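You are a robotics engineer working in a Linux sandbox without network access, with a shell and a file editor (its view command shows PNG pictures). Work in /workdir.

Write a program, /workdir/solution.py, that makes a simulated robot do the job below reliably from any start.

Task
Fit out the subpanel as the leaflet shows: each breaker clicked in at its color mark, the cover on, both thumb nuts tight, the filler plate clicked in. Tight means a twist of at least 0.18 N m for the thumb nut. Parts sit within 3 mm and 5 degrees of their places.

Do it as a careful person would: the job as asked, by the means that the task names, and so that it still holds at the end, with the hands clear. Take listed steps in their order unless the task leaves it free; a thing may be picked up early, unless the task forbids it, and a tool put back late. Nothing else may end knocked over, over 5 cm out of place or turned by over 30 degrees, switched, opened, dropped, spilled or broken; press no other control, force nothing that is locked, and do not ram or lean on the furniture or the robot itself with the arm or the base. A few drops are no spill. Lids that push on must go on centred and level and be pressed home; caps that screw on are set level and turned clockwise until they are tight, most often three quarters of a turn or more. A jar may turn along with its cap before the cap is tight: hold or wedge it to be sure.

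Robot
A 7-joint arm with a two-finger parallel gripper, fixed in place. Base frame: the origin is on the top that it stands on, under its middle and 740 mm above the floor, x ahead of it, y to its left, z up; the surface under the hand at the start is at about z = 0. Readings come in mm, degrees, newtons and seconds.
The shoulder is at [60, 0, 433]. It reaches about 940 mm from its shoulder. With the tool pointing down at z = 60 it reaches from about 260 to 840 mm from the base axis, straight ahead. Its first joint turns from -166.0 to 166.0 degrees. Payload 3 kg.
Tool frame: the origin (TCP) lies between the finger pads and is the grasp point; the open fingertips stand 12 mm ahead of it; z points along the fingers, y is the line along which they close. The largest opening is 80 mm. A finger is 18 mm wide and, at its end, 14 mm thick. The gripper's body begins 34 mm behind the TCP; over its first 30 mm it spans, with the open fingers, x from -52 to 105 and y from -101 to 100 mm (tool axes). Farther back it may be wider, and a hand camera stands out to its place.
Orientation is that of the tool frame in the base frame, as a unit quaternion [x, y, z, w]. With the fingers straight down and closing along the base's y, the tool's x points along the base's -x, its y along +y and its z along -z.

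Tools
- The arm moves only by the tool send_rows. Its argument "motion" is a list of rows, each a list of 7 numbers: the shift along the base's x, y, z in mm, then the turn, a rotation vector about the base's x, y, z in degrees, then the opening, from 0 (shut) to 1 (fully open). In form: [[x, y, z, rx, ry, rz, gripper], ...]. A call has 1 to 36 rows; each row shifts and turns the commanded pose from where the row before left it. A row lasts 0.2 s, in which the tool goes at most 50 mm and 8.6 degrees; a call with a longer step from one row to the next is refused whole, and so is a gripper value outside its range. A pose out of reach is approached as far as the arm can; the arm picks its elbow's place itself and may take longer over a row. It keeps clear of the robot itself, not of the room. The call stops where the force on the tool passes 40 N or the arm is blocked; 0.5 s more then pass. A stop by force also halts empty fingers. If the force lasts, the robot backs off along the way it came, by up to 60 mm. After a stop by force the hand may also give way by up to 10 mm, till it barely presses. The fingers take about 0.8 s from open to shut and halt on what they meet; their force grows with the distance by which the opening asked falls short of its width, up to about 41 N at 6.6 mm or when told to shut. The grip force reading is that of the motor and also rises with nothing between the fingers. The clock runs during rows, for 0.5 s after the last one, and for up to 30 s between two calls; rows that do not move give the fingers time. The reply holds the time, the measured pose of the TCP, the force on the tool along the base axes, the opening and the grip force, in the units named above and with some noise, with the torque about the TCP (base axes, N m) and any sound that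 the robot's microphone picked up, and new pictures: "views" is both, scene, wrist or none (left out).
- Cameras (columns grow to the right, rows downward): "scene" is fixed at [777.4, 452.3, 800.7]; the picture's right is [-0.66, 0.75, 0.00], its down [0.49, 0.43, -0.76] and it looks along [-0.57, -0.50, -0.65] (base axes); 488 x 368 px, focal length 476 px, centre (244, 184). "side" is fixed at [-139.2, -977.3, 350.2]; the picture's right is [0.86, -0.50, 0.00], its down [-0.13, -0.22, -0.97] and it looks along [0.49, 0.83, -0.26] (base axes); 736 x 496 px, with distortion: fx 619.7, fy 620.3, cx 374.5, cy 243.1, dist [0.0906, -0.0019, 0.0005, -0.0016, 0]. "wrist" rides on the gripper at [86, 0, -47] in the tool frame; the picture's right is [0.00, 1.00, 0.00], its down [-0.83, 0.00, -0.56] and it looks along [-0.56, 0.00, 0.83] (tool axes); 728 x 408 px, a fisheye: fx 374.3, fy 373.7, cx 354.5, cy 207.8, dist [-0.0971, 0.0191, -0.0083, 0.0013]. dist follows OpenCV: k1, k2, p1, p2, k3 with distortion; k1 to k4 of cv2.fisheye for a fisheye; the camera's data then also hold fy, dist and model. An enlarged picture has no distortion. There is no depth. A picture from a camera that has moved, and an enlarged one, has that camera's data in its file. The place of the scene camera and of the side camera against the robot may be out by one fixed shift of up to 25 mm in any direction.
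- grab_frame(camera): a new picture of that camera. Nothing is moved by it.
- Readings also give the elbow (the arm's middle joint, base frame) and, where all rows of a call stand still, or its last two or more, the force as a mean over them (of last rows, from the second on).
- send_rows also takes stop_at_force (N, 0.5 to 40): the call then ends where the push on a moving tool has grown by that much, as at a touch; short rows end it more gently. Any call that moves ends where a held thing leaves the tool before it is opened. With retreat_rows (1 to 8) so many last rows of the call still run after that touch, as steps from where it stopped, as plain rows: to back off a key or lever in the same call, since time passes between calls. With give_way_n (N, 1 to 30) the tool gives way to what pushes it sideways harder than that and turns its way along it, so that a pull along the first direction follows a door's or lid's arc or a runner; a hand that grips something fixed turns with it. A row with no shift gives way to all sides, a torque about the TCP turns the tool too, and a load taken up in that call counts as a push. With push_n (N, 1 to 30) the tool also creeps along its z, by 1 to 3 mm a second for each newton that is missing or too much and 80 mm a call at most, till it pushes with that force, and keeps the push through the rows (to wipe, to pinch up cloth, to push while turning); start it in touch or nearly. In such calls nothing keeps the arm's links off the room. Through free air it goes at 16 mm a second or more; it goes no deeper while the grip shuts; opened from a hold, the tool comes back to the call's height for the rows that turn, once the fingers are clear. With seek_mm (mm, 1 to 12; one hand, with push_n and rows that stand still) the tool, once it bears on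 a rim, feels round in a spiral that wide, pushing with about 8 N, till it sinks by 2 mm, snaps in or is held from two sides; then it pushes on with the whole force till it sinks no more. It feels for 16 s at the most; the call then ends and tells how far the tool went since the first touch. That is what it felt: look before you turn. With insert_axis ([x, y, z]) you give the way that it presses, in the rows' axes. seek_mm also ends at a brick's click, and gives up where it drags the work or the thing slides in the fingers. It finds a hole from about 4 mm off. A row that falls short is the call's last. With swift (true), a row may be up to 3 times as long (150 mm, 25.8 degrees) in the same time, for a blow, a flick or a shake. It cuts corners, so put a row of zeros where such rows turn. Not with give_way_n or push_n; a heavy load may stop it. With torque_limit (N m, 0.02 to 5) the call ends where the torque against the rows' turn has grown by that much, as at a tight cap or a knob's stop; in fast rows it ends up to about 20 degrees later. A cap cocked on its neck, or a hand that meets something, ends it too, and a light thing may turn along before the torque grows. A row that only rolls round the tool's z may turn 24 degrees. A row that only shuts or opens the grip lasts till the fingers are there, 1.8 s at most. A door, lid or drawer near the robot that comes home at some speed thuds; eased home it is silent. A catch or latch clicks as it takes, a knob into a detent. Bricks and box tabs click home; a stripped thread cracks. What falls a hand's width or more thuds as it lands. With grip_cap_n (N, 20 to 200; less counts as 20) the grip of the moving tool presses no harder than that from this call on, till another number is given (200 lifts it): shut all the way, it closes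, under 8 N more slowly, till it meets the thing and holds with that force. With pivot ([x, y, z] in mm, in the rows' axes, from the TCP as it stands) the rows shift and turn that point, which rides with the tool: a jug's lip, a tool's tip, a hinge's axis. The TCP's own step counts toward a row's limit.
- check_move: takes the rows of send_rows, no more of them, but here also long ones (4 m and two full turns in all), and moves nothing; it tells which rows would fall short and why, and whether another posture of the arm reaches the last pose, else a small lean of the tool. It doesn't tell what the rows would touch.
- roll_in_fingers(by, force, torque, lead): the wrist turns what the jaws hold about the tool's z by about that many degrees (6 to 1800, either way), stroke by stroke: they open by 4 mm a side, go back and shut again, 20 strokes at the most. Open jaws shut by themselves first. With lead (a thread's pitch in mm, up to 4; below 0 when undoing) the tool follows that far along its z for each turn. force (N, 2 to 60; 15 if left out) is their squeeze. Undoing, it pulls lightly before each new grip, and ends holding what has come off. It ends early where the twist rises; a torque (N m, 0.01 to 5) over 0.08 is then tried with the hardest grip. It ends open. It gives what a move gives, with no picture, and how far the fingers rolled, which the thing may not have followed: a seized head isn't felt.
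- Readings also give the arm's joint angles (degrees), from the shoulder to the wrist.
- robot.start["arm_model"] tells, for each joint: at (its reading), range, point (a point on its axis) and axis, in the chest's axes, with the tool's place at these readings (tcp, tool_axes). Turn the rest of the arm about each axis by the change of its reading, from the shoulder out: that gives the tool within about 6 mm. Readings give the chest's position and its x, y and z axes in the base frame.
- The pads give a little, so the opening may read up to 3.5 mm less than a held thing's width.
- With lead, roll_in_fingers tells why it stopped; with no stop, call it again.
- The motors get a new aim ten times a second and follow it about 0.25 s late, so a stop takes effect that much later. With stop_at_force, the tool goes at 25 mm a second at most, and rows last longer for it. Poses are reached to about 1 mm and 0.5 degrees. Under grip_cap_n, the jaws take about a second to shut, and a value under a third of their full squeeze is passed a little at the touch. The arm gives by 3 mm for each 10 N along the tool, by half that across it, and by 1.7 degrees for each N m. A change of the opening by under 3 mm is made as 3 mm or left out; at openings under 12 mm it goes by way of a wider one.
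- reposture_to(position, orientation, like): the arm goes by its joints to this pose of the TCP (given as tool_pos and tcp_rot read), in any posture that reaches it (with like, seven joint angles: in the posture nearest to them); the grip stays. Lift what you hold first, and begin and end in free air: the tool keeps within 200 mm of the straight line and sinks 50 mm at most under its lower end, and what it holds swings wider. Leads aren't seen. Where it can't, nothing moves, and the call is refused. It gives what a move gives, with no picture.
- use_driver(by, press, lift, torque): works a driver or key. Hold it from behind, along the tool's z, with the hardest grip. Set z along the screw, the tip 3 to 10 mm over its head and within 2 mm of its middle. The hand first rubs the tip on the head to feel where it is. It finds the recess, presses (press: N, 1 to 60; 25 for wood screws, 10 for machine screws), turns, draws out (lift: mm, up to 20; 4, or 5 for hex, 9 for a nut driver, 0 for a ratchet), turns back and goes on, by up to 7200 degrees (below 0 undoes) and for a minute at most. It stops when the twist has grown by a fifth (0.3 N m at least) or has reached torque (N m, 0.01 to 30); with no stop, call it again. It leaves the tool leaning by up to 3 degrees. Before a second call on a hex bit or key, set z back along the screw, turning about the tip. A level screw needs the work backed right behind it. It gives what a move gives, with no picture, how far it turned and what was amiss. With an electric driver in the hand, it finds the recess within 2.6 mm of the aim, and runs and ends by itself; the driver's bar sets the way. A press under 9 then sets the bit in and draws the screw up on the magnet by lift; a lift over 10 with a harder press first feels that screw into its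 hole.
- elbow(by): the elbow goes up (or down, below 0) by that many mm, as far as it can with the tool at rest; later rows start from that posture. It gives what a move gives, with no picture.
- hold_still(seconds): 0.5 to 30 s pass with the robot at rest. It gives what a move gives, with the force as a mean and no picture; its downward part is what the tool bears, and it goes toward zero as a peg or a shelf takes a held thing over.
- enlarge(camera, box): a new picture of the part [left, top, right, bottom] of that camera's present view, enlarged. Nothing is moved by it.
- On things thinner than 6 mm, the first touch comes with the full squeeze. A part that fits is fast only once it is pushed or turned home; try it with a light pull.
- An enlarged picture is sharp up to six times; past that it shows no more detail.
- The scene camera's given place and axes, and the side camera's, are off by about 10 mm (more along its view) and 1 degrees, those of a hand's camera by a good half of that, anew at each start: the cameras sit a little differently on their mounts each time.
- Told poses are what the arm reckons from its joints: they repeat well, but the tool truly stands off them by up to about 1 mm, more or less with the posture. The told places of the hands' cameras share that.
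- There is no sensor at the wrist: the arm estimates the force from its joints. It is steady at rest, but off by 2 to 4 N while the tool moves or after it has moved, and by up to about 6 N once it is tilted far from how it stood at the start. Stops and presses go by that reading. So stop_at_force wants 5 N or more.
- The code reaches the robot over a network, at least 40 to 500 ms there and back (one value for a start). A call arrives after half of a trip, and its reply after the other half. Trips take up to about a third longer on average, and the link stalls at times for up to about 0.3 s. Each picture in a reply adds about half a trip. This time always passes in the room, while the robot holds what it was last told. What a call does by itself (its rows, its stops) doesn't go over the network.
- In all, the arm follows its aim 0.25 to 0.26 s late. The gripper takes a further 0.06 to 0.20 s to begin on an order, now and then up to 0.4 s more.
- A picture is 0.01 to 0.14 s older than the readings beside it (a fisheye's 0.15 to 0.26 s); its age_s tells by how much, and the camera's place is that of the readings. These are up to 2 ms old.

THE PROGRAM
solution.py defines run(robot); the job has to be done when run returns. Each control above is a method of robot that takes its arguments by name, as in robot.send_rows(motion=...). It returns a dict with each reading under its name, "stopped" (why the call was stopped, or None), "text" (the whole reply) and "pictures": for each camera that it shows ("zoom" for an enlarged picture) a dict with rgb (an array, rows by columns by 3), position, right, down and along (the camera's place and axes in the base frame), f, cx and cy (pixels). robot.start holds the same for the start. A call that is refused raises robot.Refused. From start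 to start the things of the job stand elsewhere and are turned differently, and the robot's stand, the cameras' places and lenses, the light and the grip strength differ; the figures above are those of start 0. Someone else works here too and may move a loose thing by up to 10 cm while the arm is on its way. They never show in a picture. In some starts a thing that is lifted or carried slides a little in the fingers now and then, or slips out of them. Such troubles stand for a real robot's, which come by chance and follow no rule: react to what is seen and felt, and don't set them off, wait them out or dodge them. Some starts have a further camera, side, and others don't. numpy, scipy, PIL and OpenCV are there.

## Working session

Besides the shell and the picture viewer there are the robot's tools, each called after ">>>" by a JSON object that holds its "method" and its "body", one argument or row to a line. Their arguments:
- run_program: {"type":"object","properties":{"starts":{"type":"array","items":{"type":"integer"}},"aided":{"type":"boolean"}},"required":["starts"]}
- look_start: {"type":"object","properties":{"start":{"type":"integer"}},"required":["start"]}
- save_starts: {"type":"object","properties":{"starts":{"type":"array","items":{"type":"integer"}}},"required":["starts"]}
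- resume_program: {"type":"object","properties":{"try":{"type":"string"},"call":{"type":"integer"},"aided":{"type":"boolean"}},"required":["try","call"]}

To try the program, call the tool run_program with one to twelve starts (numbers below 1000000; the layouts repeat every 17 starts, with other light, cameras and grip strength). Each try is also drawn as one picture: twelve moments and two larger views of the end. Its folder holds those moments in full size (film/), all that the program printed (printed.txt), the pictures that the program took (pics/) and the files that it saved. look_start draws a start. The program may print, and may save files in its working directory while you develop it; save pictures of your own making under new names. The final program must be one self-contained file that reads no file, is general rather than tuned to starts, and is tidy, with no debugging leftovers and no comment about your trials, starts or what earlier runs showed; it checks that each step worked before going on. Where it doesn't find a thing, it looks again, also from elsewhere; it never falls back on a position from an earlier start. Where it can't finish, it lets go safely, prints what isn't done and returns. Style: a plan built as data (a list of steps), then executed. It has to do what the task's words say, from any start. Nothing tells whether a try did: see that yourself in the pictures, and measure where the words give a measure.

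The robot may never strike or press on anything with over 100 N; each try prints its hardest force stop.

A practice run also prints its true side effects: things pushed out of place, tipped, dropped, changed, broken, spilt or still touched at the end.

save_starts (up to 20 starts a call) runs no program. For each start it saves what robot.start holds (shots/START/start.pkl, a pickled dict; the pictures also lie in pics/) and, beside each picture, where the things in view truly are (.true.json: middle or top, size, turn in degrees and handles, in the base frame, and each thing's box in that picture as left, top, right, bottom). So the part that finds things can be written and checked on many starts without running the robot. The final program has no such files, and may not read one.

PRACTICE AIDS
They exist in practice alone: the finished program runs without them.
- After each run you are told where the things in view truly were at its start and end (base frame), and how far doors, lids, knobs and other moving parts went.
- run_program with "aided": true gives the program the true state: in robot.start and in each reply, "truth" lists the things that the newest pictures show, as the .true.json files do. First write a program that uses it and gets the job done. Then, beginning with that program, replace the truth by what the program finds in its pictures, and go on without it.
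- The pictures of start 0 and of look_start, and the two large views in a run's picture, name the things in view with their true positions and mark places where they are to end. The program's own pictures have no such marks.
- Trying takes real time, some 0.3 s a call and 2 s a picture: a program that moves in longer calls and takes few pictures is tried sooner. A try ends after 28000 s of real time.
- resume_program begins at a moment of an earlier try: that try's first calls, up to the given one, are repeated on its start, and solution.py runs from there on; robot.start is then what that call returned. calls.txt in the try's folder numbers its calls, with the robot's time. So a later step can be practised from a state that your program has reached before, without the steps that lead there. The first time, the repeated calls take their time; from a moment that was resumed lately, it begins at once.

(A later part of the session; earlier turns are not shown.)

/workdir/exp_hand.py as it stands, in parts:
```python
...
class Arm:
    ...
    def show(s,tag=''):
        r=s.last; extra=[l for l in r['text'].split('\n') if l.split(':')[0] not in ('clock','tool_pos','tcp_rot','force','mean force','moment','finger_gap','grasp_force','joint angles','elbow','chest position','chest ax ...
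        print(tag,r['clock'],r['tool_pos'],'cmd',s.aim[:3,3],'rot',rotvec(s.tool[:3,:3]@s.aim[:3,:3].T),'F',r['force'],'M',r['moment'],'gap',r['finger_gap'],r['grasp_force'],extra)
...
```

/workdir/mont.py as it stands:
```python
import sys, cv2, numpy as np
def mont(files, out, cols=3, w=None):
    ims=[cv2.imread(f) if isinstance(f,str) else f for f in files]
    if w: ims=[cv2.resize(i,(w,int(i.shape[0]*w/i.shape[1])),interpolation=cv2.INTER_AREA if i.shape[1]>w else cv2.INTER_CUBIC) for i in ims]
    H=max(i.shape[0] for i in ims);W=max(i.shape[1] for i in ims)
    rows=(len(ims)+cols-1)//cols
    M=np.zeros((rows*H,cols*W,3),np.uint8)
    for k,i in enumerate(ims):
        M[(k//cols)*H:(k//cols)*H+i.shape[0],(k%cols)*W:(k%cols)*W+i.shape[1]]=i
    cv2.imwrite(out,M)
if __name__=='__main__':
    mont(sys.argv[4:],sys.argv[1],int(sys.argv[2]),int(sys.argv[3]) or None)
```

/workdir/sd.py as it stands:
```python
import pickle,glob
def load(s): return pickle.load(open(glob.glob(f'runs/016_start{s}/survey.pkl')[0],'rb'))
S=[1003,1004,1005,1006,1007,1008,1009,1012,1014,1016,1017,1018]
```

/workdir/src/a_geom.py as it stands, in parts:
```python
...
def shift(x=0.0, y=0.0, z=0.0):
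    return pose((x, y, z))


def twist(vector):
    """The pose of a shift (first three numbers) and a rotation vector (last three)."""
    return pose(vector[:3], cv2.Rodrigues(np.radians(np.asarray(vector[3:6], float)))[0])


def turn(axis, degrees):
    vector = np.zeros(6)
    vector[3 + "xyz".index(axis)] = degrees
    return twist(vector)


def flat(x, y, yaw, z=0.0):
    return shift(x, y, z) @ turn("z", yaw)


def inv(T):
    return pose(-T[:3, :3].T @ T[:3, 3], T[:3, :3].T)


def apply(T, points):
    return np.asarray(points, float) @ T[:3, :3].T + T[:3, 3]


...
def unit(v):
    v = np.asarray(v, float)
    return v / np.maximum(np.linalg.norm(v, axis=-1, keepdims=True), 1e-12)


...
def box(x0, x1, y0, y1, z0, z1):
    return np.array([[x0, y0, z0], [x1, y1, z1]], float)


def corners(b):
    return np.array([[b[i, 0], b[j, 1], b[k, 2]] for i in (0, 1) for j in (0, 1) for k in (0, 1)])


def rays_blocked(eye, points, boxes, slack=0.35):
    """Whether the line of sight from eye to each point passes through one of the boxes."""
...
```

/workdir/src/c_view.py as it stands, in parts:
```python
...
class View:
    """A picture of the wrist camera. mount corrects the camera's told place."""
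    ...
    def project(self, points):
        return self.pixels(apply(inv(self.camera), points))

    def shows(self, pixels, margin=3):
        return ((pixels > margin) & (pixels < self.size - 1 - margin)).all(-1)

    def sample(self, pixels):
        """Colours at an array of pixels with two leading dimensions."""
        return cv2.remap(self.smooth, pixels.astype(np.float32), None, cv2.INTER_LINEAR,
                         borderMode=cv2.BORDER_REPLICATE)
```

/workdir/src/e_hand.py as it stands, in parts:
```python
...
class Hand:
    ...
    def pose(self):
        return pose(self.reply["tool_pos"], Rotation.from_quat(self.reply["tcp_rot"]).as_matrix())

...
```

View /workdir/v/a.png

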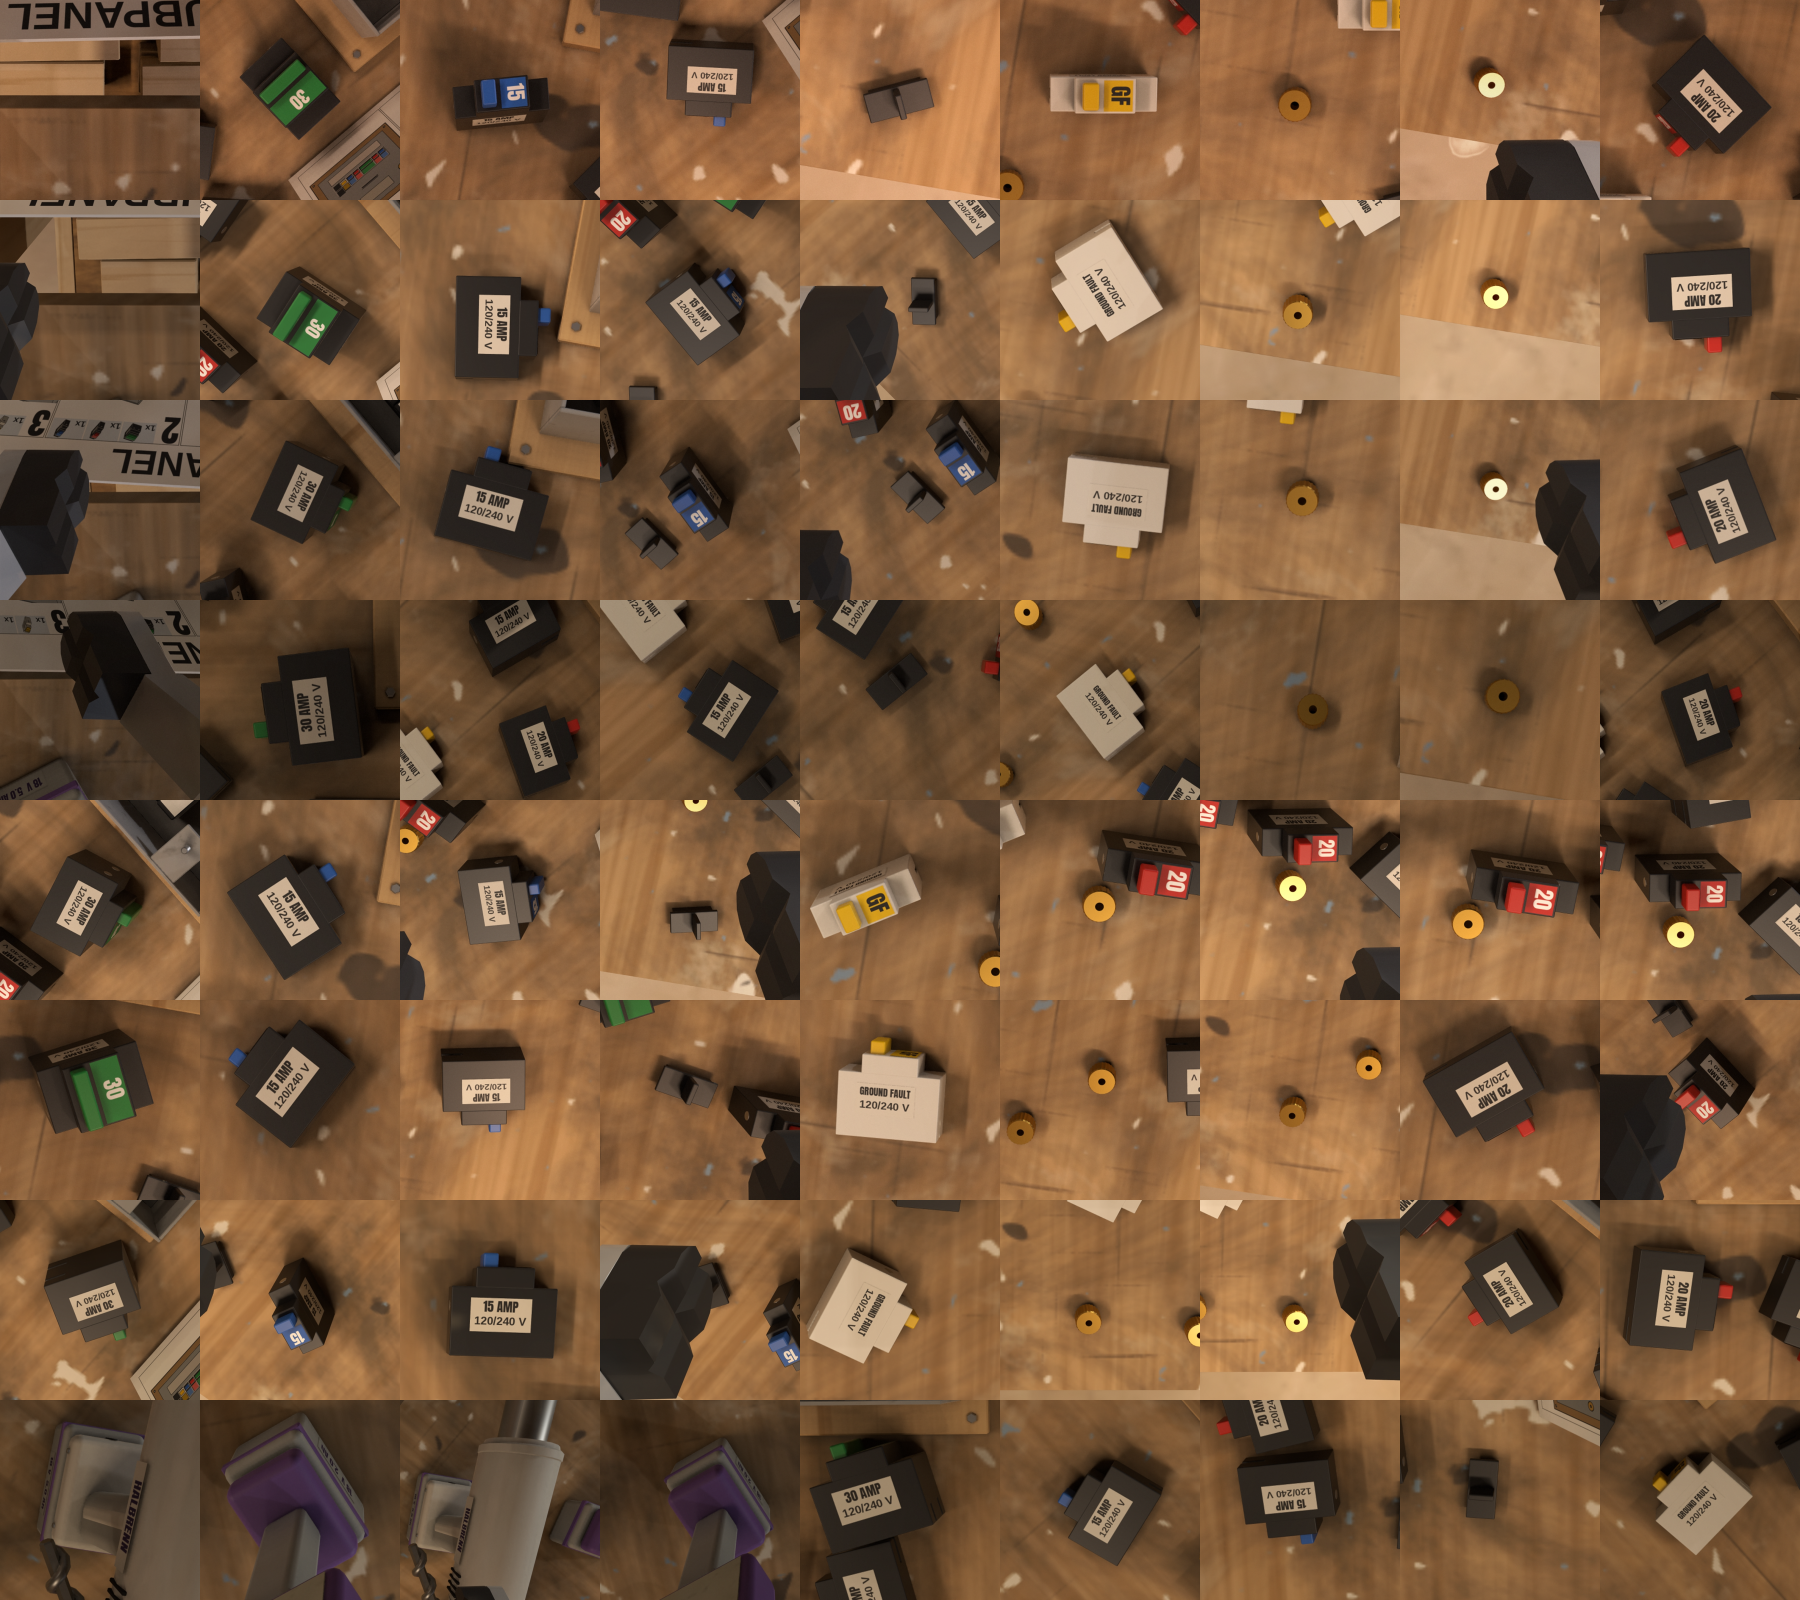

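```bash
cd /workdir && cat > src/c_shapes.py <<'EOF'


# --------------------------------------------------------------------------
# The things of the job: boxes and labels, each in a frame on its underside
# --------------------------------------------------------------------------

def outline(b):
    """The edges of a box, or of a flat one."""
    points = np.unique(corners(b), axis=0)
    return [(p, q) for k, p in enumerate(points) for q in points[:k] if (p != q).sum() == 1]


def circle(x, y, z, radius, count=16):
    angles = np.linspace(0, 2 * math.pi, count + 1)
    points = [x, y, z] + radius / math.cos(math.pi / count) * np.c_[np.cos(angles), np.sin(angles), 0 * angles]
    return list(zip(points, points[1:]))


class Shape:
    """blocks and labels are (paint, box) pairs; a label is a flat box on a block's face."""

    def __init__(self, blocks, labels=(), lines=None, more_lines=(), grain=5.0):
        self.boxes = [b for _, b in blocks]
        self.bounds = np.array([np.min(self.boxes, (0, 1)), np.max(self.boxes, (0, 1))])
        if lines is None:
            lines = [edge for _, b in (*blocks, *labels) for edge in outline(b)]
        self.edges = np.array([*lines, *more_lines], float)
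        spots = [spot for paint, b in blocks for spot in self.face_spots(paint, b, labels, grain)]
        self.spots, self.normals, self.paints = map(np.array, zip(*spots))

    @staticmethod
    def face_spots(paint, b, labels, grain):
        """Points spread over a block's faces, each with its normal times its area, and its paint."""
        size = b[1] - b[0]
        counts = np.maximum(1, np.round(size / grain)).astype(int)
        ticks = [lo + (np.arange(n) + 0.5) * length / n for lo, length, n in zip(b[0], size, counts)]
        for axis in range(3):
            area = np.delete(size / counts, axis).prod()
            for side, sign in ((0, -1), (1, 1)):
                grid = np.meshgrid(*ticks[:axis], b[side, axis], *ticks[axis + 1:])
                for point in np.stack(grid, -1).reshape(-1, 3):
                    under = [name for name, (lo, hi) in labels if ((point > lo - 0.4) & (point < hi + 0.4)).all()]
                    yield point, sign * area * np.eye(3)[axis], (under or [paint])[-1]


PITCH = 25.4
SHOULDER_TOP, NOSE_TOP, NOSE_HALF = 49.5, 63.5, 21.0


def breaker_shape(colour, poles, body="black", handle_top=74.0):
    half = poles * PITCH / 2 - 0.4
    sides = [("white", box(x, x, -24, 20, 17.6, 41.6)) for x in (-half, half)] if body == "black" else []
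    return Shape([(body, box(-half, half, -38, 38, 0, SHOULDER_TOP)),
                  (body, box(-half, half, -NOSE_HALF, NOSE_HALF, SHOULDER_TOP, NOSE_TOP)),
                  (colour, box(3.3 - half, half - 3.3, -16, -5.3, NOSE_TOP, handle_top))],
                 [(colour, box(1.3 - half, half - 1.3, -1, 20.5, 63.8, 63.8)), *sides])


RIM, SEAT, SLOT_Y, STUD_TOP = 92.0, 40.0, -30.0, 104.0
STUDS = ((-105.0, 62.0), (105.0, 62.0))
COVER_TOP = 3.0


def slot_x(first, poles=1):
    return (first + poles / 2 - 4) * PITCH


def panel_shape():
    marks = (("blue", 1), ("red", 1), ("green", 2), ("red", 1), ("blue", 1), ("yellow", 1))
    firsts = np.cumsum([0] + [poles for _, poles in marks])
    cells = [(colour, box(slot_x(k, 0) + 1.16, slot_x(k + poles, 0) - 1.16, 18.1, 33.9, 57.4, 57.4))
             for k, (colour, poles) in zip(firsts, marks)]
    strip = box(-101.7, 101.7, 17, 35, 50, 57.4)
    walls = [box(-135, 135, y, y + 3, 9, RIM) for y in (-110, 107)] + [box(x, x + 3, -110, 110, 9, RIM) for x in (-135, 132)]
    lugs = [box(x, x + 41.1, 48, 76, RIM - 3, RIM - 0.3) for x in (-132, 90.9)]
    flats = [box(-135, 135, -110, 110, RIM, RIM), box(-132, 132, -107, 107, RIM, RIM),
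             *[b.clip(b[1] * [0, 0, 1] - [999, 999, 0]) for b in (strip, *lugs)], *[b for _, b in cells]]
    return Shape([*[("grey", b) for b in walls + lugs], ("black", box(-132, 132, -107, 107, 9, SEAT)), ("white", strip)],
                 cells, lines=[edge for b in flats for edge in outline(b)], grain=12.0)


def cover_shape():
    window = box(-102.4, 102.4, -52.2, -7.8, COVER_TOP, COVER_TOP)
    labels = [("white", box(-55, 55, 57, 93, COVER_TOP, COVER_TOP)), ("white", box(-102, 102, -94, -64, COVER_TOP, COVER_TOP))]
    bar = box(-30, 30, 22, 32, COVER_TOP, 25)
    sheets = [box(-135, 135, -110, -52.2, 0, COVER_TOP), box(-135, 135, -7.8, 110, 0, COVER_TOP),
              *[box(x, x + 32.6, -52.2, -7.8, 0, COVER_TOP) for x in (-135, 102.4)]]
    flats = [box(-135, 135, -110, 110, COVER_TOP, COVER_TOP), window, bar, *[b for _, b in labels]]
    return Shape([*[("grey", b) for b in sheets], ("black", bar)], labels,
                 lines=[edge for b in flats for edge in outline(b)],
                 more_lines=[edge for x, y in STUDS for edge in circle(x, y, COVER_TOP, 3.6, 8)], grain=12.0)


def nut_shape():
    blocks = [box(-9.1, 9.1, -9.1, 9.1, 0, 16)] + [
        b for lo, hi in ((-12.2, -9.1), (9.1, 12.2)) for b in (box(lo, hi, -4.5, 4.5, 0, 16), box(-4.5, 4.5, lo, hi, 0, 16))]
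    return Shape([("brass", b) for b in blocks], [("hole", box(-2, 2, -2, 2, z, z)) for z in (0, 16)],
                 lines=[edge for z in (0, 16) for radius, count in ((13, 24), (3.25, 12))
                        for edge in circle(0, 0, z, radius, count)], grain=2.6)


SHAPES = {
    "blue breaker": breaker_shape("blue", 1),
    "red breaker": breaker_shape("red", 1, handle_top=75.5),
    "green breaker": breaker_shape("green", 2),
    "yellow breaker": breaker_shape("yellow", 1, body="white"),
    "filler plate": Shape([("black", box(-12.1, 12.1, -21.6, 21.6, 0, 7)), ("black", box(-12.1, 12.1, -26, 26, 7, 9.3)),
                           ("black", box(-10, 10, -2.2, 2.2, 9.3, 24.5))], grain=4.0),
    "thumb nut": nut_shape(),
    "cover": cover_shape(),
    "panel": panel_shape(),
}
EOF
cat > src/d_find.py <<'EOF'


# --------------------------------------------------------------------------
# Finding a shape in pictures: by its colours first, then by its edges
# --------------------------------------------------------------------------

# Against the bench: log brightness, log red over green, log green over blue; their spreads; the paint's worth.
PAINTS = {
    "bench": ((-0.1, -0.02, -0.02), (0.45, 0.07, 0.08), 0),
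    "black": ((-0.9, -0.30, -0.33), (0.55, 0.10, 0.12), 1),
    "grey": ((-0.1, -0.36, -0.40), (0.50, 0.10, 0.12), 1),
    "white": ((0.45, -0.26, -0.26), (0.35, 0.08, 0.10), 1),
    "blue": ((-0.3, -0.80, -0.95), (0.60, 0.35, 0.30), 4),
    "red": ((-0.7, 0.70, -0.30), (0.60, 0.30, 0.20), 4),
    "green": ((-0.1, -0.90, 0.25), (0.60, 0.30, 0.30), 4),
    "yellow": ((0.2, -0.05, 1.10), (0.50, 0.12, 0.55), 4),
    "brass": ((0.2, -0.08, 0.55), (0.65, 0.14, 0.40), 1),
    "hole": ((-1.7, 0.0, 0.0), (0.60, 0.40, 0.50), 4),
}


class Chart:
    """A picture laid on a level square, as evidence of each paint against the bench."""

    def __init__(self, view, centre, half, cell, floor=0.0):
        self.view, self.cell, self.floor = view, cell, floor
        ticks = np.arange(-half, half, cell)
        self.grid = np.stack(np.meshgrid(centre[0] + ticks, centre[1] + ticks, floor, indexing="ij"), -1)[:, :, 0]
        pixels = view.project(self.grid)
        self.seen = view.shows(pixels)
        blur = 0.4 * cell * view.focal[0] / (view.eye[2] - floor)
        picture = cv2.GaussianBlur(view.rgb.astype(np.float32), (0, 0), max(blur, 0.5))
        level = np.log(cv2.remap(picture, pixels.astype(np.float32), None, cv2.INTER_LINEAR) + 4)
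        tones = np.dstack([level[..., 1], level[..., 0] - level[..., 1], level[..., 1] - level[..., 2]])
        warmth = tones[..., 1] + tones[..., 2]
        tones -= np.median(tones[self.seen & (warmth >= np.median(warmth[self.seen]))], axis=0)
        bench = (self.seen & (np.abs(tones[..., 1:]).max(-1) < 0.12)).astype(np.float32)
        tones[..., 0] -= self.blurred(tones[..., 0] * bench, 70) / (self.blurred(bench, 70) + 0.02)
        self.tones = tones
        odds = {paint: np.exp(-0.5 * (((tones - mean) / spread) ** 2).sum(-1)) + 0.02
                for paint, (mean, spread, _) in PAINTS.items()}
        best = np.max(list(odds.values()), axis=0)
        self.evidence = np.array([self.seen * np.clip(np.log(odds[paint] / np.sqrt(odds["bench"] * best)) / 2, -1, 1)
                                  for paint in PAINTS], np.float32)

    def blurred(self, layer, millimetres):
        small = max(1, int(millimetres / self.cell / 4))
        coarse = cv2.resize(layer, None, fx=1 / small, fy=1 / small, interpolation=cv2.INTER_AREA)
        return cv2.resize(cv2.GaussianBlur(coarse, (0, 0), millimetres / self.cell / small), layer.shape[::-1])

    def cells(self, points):
        """Where points show on the chart, and how many cells they move per millimetre."""
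        eye = self.view.eye
        gain = (eye[2] - self.floor) / np.maximum(eye[2] - points[:, 2:], 1)
        return (eye[:2] + (points[:, :2] - eye[:2]) * gain - self.grid[0, 0, :2]) / self.cell, gain / self.cell

    def match(self, shape, T, offsets):
        """The evidence, in square millimetres, for the shape at T moved by each offset; and the most there can be."""
        eye = apply(inv(T), self.view.eye)
        area = (shape.normals * unit(eye - shape.spots)).sum(1)
        facing = np.flatnonzero(area > 0)
        facing = facing[~rays_blocked(eye, shape.spots[facing], shape.boxes)]
        weights = area[facing] * [PAINTS[paint][2] for paint in shape.paints[facing]]
        layers = np.array([list(PAINTS).index(paint) for paint in shape.paints[facing]])
        at, gain = self.cells(apply(T, shape.spots[facing]))
        size = len(self.grid)
        rows, columns = (np.clip(at[:, k] + 0.5 + np.outer(offsets[:, k], gain), 0, size - 1).astype(int) for k in (0, 1))
        return self.evidence.ravel()[(layers * size + rows) * size + columns] @ weights, weights.sum()

    def search(self, shape, poses, reach, step):
        """The best level shift of each pose within reach, as (evidence, share of the most, pose), best first."""
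        ticks = np.arange(-(reach // step), reach // step + 1) * step
        offsets = np.stack(np.meshgrid(ticks, ticks), -1).reshape(-1, 2)
        offsets = offsets[np.hypot(*offsets.T) <= reach + step / 2]
        found = []
        for T in poses:
            scores, most = self.match(shape, T, offsets)
            found.append((scores.max(), scores.max() / most, shift(*offsets[scores.argmax()]) @ T))
        return sorted(found, key=lambda entry: -entry[0])


def edge_points(shape, spacing):
    lengths = np.linalg.norm(shape.edges[:, 1] - shape.edges[:, 0], axis=1)
    counts = np.maximum(1, (lengths / spacing).astype(int))
    first, second = np.repeat(shape.edges, counts, axis=0).transpose(1, 0, 2)
    share = np.concatenate([(np.arange(n) + 0.5) / n for n in counts])[:, None]
    return first + share * (second - first), unit(second - first)


def edge_peaks(view, pixels, normals, scales, reach):
    """Across each point of an outline: how far off the picture's edges lie, in mm, and how clear they are."""
    ticks = np.linspace(-1.5 * reach, 1.5 * reach, 61)
    across = pixels[:, None] + normals[:, None] * (ticks * scales[:, None])[..., None]
    step, along = normals[:, None], (normals[:, ::-1] * [1, -1] * scales[:, None])[:, None]
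    slope = sum(view.sample(across + k * along + step) - view.sample(across + k * along - step) for k in (-0.6, 0, 0.6))
    slope = np.linalg.norm(slope / 3, axis=-1) / np.sqrt(view.sample(across).mean(-1) / 100 + 0.1)
    before, middle, after = slope[:, :-2], slope[:, 1:-1], slope[:, 2:]
    peak = (middle > before) & (middle >= after)
    nudge = 0.5 * (before - after) / np.where(peak, before - 2 * middle + after, -np.inf)
    return ticks[1:-1] + nudge * (ticks[1] - ticks[0]), peak * middle ** 2 / (middle ** 2 + 25 ** 2)


def fit_edges(shape, views, placements, spread, reaches, hidden=lambda view, points: False):
    """The numbers that lay the shape's edges on those in the pictures, and the share of its edges that show.

    placements(numbers) gives the shape's pose in each view's camera frame; spread says how far from zero
    each number is expected to be."""
    points, directions = edge_points(shape, max(1.5, np.ptp(shape.bounds, axis=0).max() / 70))
    numbers, prior = np.zeros(len(spread)), 1 / np.square(spread, dtype=float)
    support = 0.0
    for reach in reaches:
        nudged = [placements(numbers + 0.01 * row) for row in np.eye(len(numbers))]
        slopes, offsets, clarity = [], [], []
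        for k, (view, T) in enumerate(zip(views, placements(numbers))):
            local = apply(T, points)
            pixels = view.pixels(local)
            open_ = view.shows(pixels, 8) & (local[:, 2] > 10) & ~rays_blocked(inv(T)[:3, 3], points, shape.boxes)
            open_ &= ~np.asarray(hidden(view, apply(view.camera, local)))
            if open_.sum() < 8:
                continue
            pixels, scales = pixels[open_], view.focal[0] / local[open_, 2]
            normals = unit(view.pixels(apply(T, points[open_] + 0.1 * directions[open_])) - pixels)[:, ::-1] * [1, -1]
            slopes.append(np.stack([((view.pixels(apply(moved[k], points[open_])) - pixels) * normals).sum(1)
                                    for moved in nudged], 1) / scales[:, None] / 0.01)
            found = edge_peaks(view, pixels, normals, scales, reach)
            offsets.append(found[0])
            clarity.append(found[1])
        if not slopes:
            return numbers, 0.0
        slopes, offsets, clarity = map(np.concatenate, (slopes, offsets, clarity))
        change = np.zeros(len(numbers))
        for width in np.geomspace(0.6 * reach, 0.25 * reach, 8):
            pull = clarity * np.exp(-0.5 * ((offsets - (slopes @ change)[:, None]) / width) ** 2)
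            total = pull.sum(1)
            wanted, trust = (pull * offsets).sum(1) / (total + 1e-9), total / (total + 0.3)
            weighed = slopes.T * trust / (0.25 * reach) ** 2
            change = np.linalg.solve(weighed @ slopes + np.diag(prior), weighed @ wanted - prior * numbers)
        numbers = numbers + change
        support = trust.mean()
    return numbers, support


def refine(shape, view, T, spread, reaches, axes=np.eye(3), hidden=lambda view, points: False):
    """The shape's pose by its edges in one picture, and the share of them that show.

    spread gives the expected error along and about the axes."""
    pivot = pose(apply(T, shape.bounds.mean(0)), axes)
    local, camera = inv(pivot) @ T, inv(view.camera)
    numbers, support = fit_edges(shape, [view], lambda x: [camera @ pivot @ twist(x) @ local], spread, reaches, hidden)
    return pivot @ twist(numbers) @ local, support


def rest(shape, T):
    """T's turn, with the shape's middle over the origin and its lowest corner at height zero."""
    points = np.concatenate([apply(T, corners(b)) for b in shape.boxes])
    middle = apply(T, shape.bounds.mean(0))
    return shift(-middle[0], -middle[1], -points[:, 2].min()) @ T
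EOF
cat > dev.py <<'EOF'
import sys,glob,pickle,time,json
for f in ('a_geom','b_arm','c_view','c_shapes','d_find'): exec(open(f'src/{f}.py').read())
from mont import mont
np.set_printoptions(suppress=True,precision=2,linewidth=170)
KIND={'fif':'blue breaker','twe':'red breaker','dou':'green breaker','gro':'yellow breaker','fil':'filler plate','thu':'thumb nut'}
def draw(view,items,w=None):
    im=(255*(view.rgb[:,:,::-1]/255.)**.75).astype(np.uint8).copy()
    for shape,T in items:
        P,_=edge_points(shape,2.); ok=~rays_blocked(apply(inv(T),view.eye),P,shape.boxes)
        for u in view.project(apply(T,P[ok])): cv2.circle(im,(int(round(u[0]*8)),int(round(u[1]*8))),8,(0,255,0),-1,cv2.LINE_AA,3)
    return im if w is None else cv2.resize(im,(w,w*im.shape[0]//im.shape[1]),interpolation=cv2.INTER_AREA)
EOF
cat > t6.py <<'EOF'
exec(open('dev.py').read())
from sd import *
stats={}; ims=[]; t0=time.time(); out=[]
for s in S:
    for a,t,p,_,_ in load(s):
        if t is None or t['name'][:3] not in KIND: continue
        kind=KIND[t['name'][:3]]; v=View(p,np.eye(4)); c=np.array(t['centre'])
        ch=Chart(v,c,100,1.5); res=[]
        for k in ([k for k in SHAPES if 'breaker' in k] if 'breaker' in kind else [kind]):
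            sh=SHAPES[k]; rests=[np.eye(4)]+([turn('y',90),turn('y',-90)] if 'breaker' in k else [])
            yaws=range(0,360,10) if 'breaker' in k else range(0,180,10) if 'fill' in k else [0]
            res+=[(*r,k) for r in ch.search(sh,[flat(c[0],c[1],y)@rest(sh,R) for R in rests for y in yaws],24,3)[:3]]
        res.sort(key=lambda r:-r[0]); e,share,T,k=res[0]; sh=SHAPES[k]
        T,sup=refine(sh,v,T,[5,5,6,.3,.3,8],(4,2,1,.7))
        e2,most=ch.match(sh,T,np.zeros((1,2)))
        out.append((s,kind,k,e2[0]/most,sup,apply(T,sh.bounds.mean(0))-c,T))
        if k!=kind or sup<.3 or e2[0]/most<.35: print(s,kind,k,round(e2[0]/most,2),round(sup,2),out[-1][5]); ims.append(draw(v,[(sh,T)],250))
        else:
            eye=apply(inv(T),v.eye); f=((sh.normals*unit(eye-sh.spots)).sum(1)/np.linalg.norm(sh.normals,axis=1)>.3)&~rays_blocked(eye,sh.spots,sh.boxes)
            at=np.clip((ch.cells(apply(T,sh.spots[f]))[0]+.5).astype(int),0,len(ch.grid)-1)
            for pa,tone in zip(sh.paints[f],ch.tones[at[:,0],at[:,1]]): stats.setdefault(pa,[]).append(tone)
print(len(out),time.time()-t0)
for k in KIND.values():
    a=np.array([o[3:5] for o in out if o[1]==k]); print(k,np.percentile(a,[0,10,50],axis=0).T)
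for pa,a in stats.items(): print(pa,len(a),np.percentile(a,[10,50,90],axis=0).T.tolist().__repr__()[:0],np.percentile(a,[10,50,90],axis=0).T.ravel())
if ims: mont(ims[:28],'v/a.png',7,250)
EOF
python3 t6.py
```

```text
1003 thumb nut thumb nut -0.17 0.57 [ 17.18 -12.36 -42.51]
1004 red breaker red breaker 0.26 0.48 [ 3.39 -0.74 -1.21]
1004 thumb nut thumb nut 0.23 0.62 [ 16.8  -20.03 -35.59]
1004 filler plate filler plate 0.34 0.47 [ 6.38 -3.49 -8.28]
1005 red breaker red breaker 0.28 0.43 [ 0.09 -5.47 -8.82]
1005 blue breaker green breaker 0.21 0.08 [24.14 -6.19 12.43]
1005 thumb nut thumb nut 0.31 0.59 [ 13.43 -27.52 -38.52]
1005 filler plate filler plate 0.91 0.07 [-19.91   9.27  -5.55]
1006 thumb nut thumb nut -0.2 0.6 [ 24.55 -17.49 -40.51]
1006 red breaker red breaker 0.16 0.44 [  7.44   1.15 -10.6 ]
1006 blue breaker blue breaker 0.22 0.43 [  7.74   2.25 -10.22]
1006 filler plate filler plate 0.3 0.46 [  9.31  -0.47 -12.9 ]
1007 blue breaker red breaker 0.24 0.41 [ -2.14   4.88 -10.25]
1008 red breaker red breaker -0.03 0.41 [-0.51  9.07 -9.07]
1008 blue breaker yellow breaker 0.35 0.34 [-9.53  6.   31.45]
1008 thumb nut thumb nut -0.6 0.08 [-18.37 -15.7    1.82]
1008 filler plate filler plate 0.17 0.49 [ 0.53 10.62 -9.47]
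1008 red breaker red breaker 0.18 0.44 [ 1.96  9.22 -5.46]
1008 thumb nut thumb nut -0.28 0.65 [ 24.55  22.72 -33.63]
1009 red breaker red breaker 0.25 0.48 [ 3.55 -2.01  3.64]
1009 red breaker red breaker 0.05 0.45 [ 4.42 -0.98  3.65]
1009 thumb nut thumb nut 0.34 0.57 [ 18.3  -14.66 -27.34]
1009 filler plate filler plate 0.18 0.51 [ 7.19 -2.98  2.94]
1009 blue breaker yellow breaker 0.35 0.11 [  5.69 -31.   -16.4 ]
1012 green breaker green breaker 0.12 0.34 [-4.83  4.07  6.79]
1012 blue breaker blue breaker 0.27 0.59 [-3.96  3.52  8.47]
1012 filler plate filler plate 0.24 0.46 [-2.55  2.09  1.57]
1012 red breaker red breaker -0.13 0.18 [-14.61  10.09  14.82]
1014 red breaker red breaker 0.01 0.5 [ 0.32 -5.42  8.41]
1014 blue breaker red breaker 0.24 0.15 [-12.76  -7.57  14.94]
1016 green breaker blue breaker 0.28 0.5 [ 2.14 -3.97 14.9 ]
1016 blue breaker blue breaker -0.06 0.44 [ 6.21 -3.64 -2.76]
1016 filler plate filler plate 0.87 0.07 [ 10.57 -13.2    8.99]
1018 red breaker red breaker 0.11 0.5 [ 6.44 -9.59 -6.07]
1018 blue breaker blue breaker -0.12 0.48 [ 7.95 -8.85 -8.55]
1018 red breaker red breaker 0.24 0.47 [ -0.31  -9.54 -12.36]
1018 filler plate filler plate 0.05 0.39 [ -0.1  -10.03 -10.41]
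108 38.598546504974365
blue breaker [[-0.12  0.21  0.51]
 [ 0.08  0.21  0.47]]
red breaker [[-0.13  0.02  0.44]
 [ 0.18  0.41  0.47]]
green breaker [[0.12 0.29 0.46]
 [0.34 0.39 0.46]]
yellow breaker [[0.54 0.63 0.7 ]
 [0.42 0.44 0.5 ]]
filler plate [[0.05 0.17 0.38]
 [0.07 0.1  0.48]]
thumb nut [[-0.6  -0.19  0.57]
 [ 0.08  0.41  0.54]]
black 5672  [-1.01 -0.61 -0.23 -0.21 -0.19 -0.08 -0.33 -0.31 -0.19]
blue 120  [-1.05 -0.14  0.03 -0.83 -0.65 -0.23 -0.96 -0.86 -0.42]
white 3569  [-0.09  0.61  0.7  -0.21 -0.2  -0.18 -0.29 -0.28 -0.25]
red 68  [-1.22 -0.64 -0.35  0.75  0.91  1.11 -0.23 -0.2   0.07]
yellow 152  [-0.55  0.4   0.53 -0.08 -0.03  0.09  0.47  1.    1.52]
brass 1701  [-0.83 -0.16  0.5  -0.02  0.05  0.24  0.37  0.52  0.95]
hole 17  [-2.52 -2.32 -2.19  0.34  0.46  0.68  0.    0.34  0.55]
green 183  [-0.53  0.28  0.42 -1.09 -0.98 -0.48  0.12  0.28  0.52]
```

```bash
cd /workdir && python3 - <<'EOF'
s=open('src/d_find.py').read()
i=s.index('# Against the bench'); j=s.index('class Chart')
s=s[:i]+'''# How each paint looks against the bench: log brightness, log red over green and log green over blue,
# each with its spread. Brass has a second look where it glints.
LOOKS = (
    ("bench", (-0.15, -0.02, -0.02), (0.50, 0.07, 0.08)),
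    ("black", (-0.70, -0.20, -0.32), (0.55, 0.08, 0.08)),
    ("grey", (-0.10, -0.28, -0.42), (0.55, 0.09, 0.10)),
    ("white", (0.50, -0.20, -0.28), (0.35, 0.07, 0.07)),
    ("blue", (-0.20, -0.68, -0.85), (0.60, 0.25, 0.22)),
    ("red", (-0.60, 0.75, -0.20), (0.60, 0.35, 0.20)),
    ("green", (0.10, -0.85, 0.25), (0.60, 0.30, 0.30)),
    ("yellow", (0.30, -0.03, 1.10), (0.55, 0.12, 0.50)),
    ("brass", (-0.20, 0.05, 0.62), (0.65, 0.15, 0.30)),
    ("brass", (0.65, -0.25, 0.40), (0.35, 0.15, 0.35)),
    ("hole", (-2.10, 0.30, 0.20), (0.60, 0.40, 0.50)),
)
PAINTS = list(dict.fromkeys(paint for paint, _, _ in LOOKS))
WORTH = {"blue": 4, "red": 4, "green": 4, "yellow": 4, "hole": 4}


'''+s[j:]
s=s.replace('''        odds = {paint: np.exp(-0.5 * (((tones - mean) / spread) ** 2).sum(-1)) + 0.02
                for paint, (mean, spread, _) in PAINTS.items()}
        best = np.max(list(odds.values()), axis=0)
        self.evidence = np.array([self.seen * np.clip(np.log(odds[paint] / np.sqrt(odds["bench"] * best)) / 2, -1, 1)
                                  for paint in PAINTS], np.float32)
''','''        odds = np.full((len(PAINTS), *warmth.shape), 0.02, np.float32)
        for paint, mean, spread in LOOKS:
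            odds[PAINTS.index(paint)] += np.exp(-0.5 * (((tones - mean) / spread) ** 2).sum(-1))
        self.evidence = self.seen * np.clip(np.log(odds / (odds[0] ** 0.6 * odds.max(0) ** 0.4)) / 2, -1, 1)
''')
s=s.replace('[PAINTS[paint][2] for paint in shape.paints[facing]]','[WORTH.get(paint, 1) for paint in shape.paints[facing]]').replace('list(PAINTS).index','PAINTS.index')
open('src/d_find.py','w').write(s)
EOF
sed -i 's/\[5,5,6,.3,.3,8\]/[5,5,6 if "brea" in k else .01,.3,.3,8]/' t6.py; python3 t6.py
```

```text
1003 thumb nut thumb nut 0.92 0.23 [ 1.69  0.27 -0.  ]
1003 thumb nut thumb nut 0.6 0.26 [-1.97  2.58 -0.  ]
1004 thumb nut thumb nut 0.91 0.27 [ 3.5  -0.89 -0.  ]
1005 blue breaker green breaker 0.38 0.1 [ 31.78 -13.98  -3.5 ]
1005 thumb nut thumb nut 0.88 0.25 [-1.18 -2.45 -0.  ]
1005 filler plate filler plate 0.98 0.15 [-17.38 -16.87  -0.75]
1006 thumb nut thumb nut 0.91 0.26 [ 7.57  0.18 -0.  ]
1006 thumb nut thumb nut 0.52 0.23 [ 3.86  3.47 -0.  ]
1006 red breaker red breaker 0.32 0.44 [  7.44   1.21 -10.45]
1007 thumb nut thumb nut 0.92 0.21 [ 3.28  2.04 -0.  ]
1007 thumb nut thumb nut 0.92 0.2 [3.3  5.04 0.  ]
1007 blue breaker red breaker 0.39 0.41 [ -2.14   4.88 -10.25]
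1008 red breaker red breaker 0.15 0.41 [-0.51  9.07 -9.07]
1008 blue breaker yellow breaker 0.45 0.34 [-9.53  6.   31.45]
1008 thumb nut thumb nut -0.49 0.08 [-2.79 23.71  0.  ]
1008 red breaker red breaker 0.33 0.44 [ 1.97  9.23 -5.5 ]
1008 thumb nut thumb nut 0.34 0.35 [ 0.49  8.87 -0.  ]
1009 red breaker red breaker 0.23 0.45 [ 4.42 -0.98  3.65]
1012 green breaker green breaker 0.26 0.34 [-4.83  4.07  6.79]
1012 red breaker red breaker 0.22 0.46 [-5.83 -2.5   6.46]
1014 red breaker red breaker 0.2 0.5 [ 0.32 -5.42  8.41]
1014 blue breaker red breaker 0.49 0.16 [-1.12 -6.18  3.81]
1016 green breaker blue breaker 0.56 0.5 [ 2.14 -3.97 14.9 ]
1016 blue breaker blue breaker 0.12 0.44 [ 6.21 -3.64 -2.76]
1016 filler plate filler plate 0.99 0.06 [ 18.36 -13.13  -0.75]
1017 thumb nut thumb nut 0.84 0.24 [-7.1  -4.77 -0.  ]
1017 thumb nut thumb nut 0.8 0.26 [-9.23 -4.32 -0.  ]
1018 red breaker red breaker 0.31 0.5 [ 6.44 -9.59 -6.07]
1018 blue breaker blue breaker 0.09 0.48 [ 7.95 -8.85 -8.55]
1018 thumb nut thumb nut 0.84 0.28 [ 3.34 -9.51 -0.  ]
1018 filler plate filler plate 0.36 0.06 [-17.83  16.54  -0.75]
108 39.922029972076416
blue breaker [[0.09 0.38 0.73]
 [0.1  0.36 0.47]]
red breaker [[0.15 0.23 0.67]
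 [0.4  0.43 0.47]]
green breaker [[0.26 0.56 0.67]
 [0.34 0.39 0.46]]
yellow breaker [[0.64 0.73 0.8 ]
 [0.42 0.44 0.5 ]]
filler plate [[0.36 0.55 0.67]
 [0.06 0.07 0.41]]
thumb nut [[-0.49  0.54  0.84]
 [ 0.08  0.22  0.29]]
black 7042  [-1.28 -0.61 -0.14 -0.21 -0.19  0.   -0.33 -0.3  -0.05]
blue 187  [-1.02 -0.14  0.25 -0.81 -0.52 -0.2  -0.94 -0.81 -0.38]
white 3704  [-0.1   0.6   0.7  -0.21 -0.2  -0.18 -0.29 -0.28 -0.25]
red 192  [-1.03 -0.46  0.42  0.09  0.82  1.11 -0.3  -0.24  0.01]
yellow 152  [-0.55  0.4   0.53 -0.08 -0.03  0.09  0.47  1.    1.52]
green 183  [-0.53  0.28  0.42 -1.09 -0.98 -0.48  0.12  0.28  0.52]
brass 1269  [-0.83 -0.09  0.7  -0.3   0.04  0.25  0.04  0.49  0.96]
hole 11  [-2.51 -2.35 -1.85  0.44  0.56  1.28  0.12  0.42  0.77]
```

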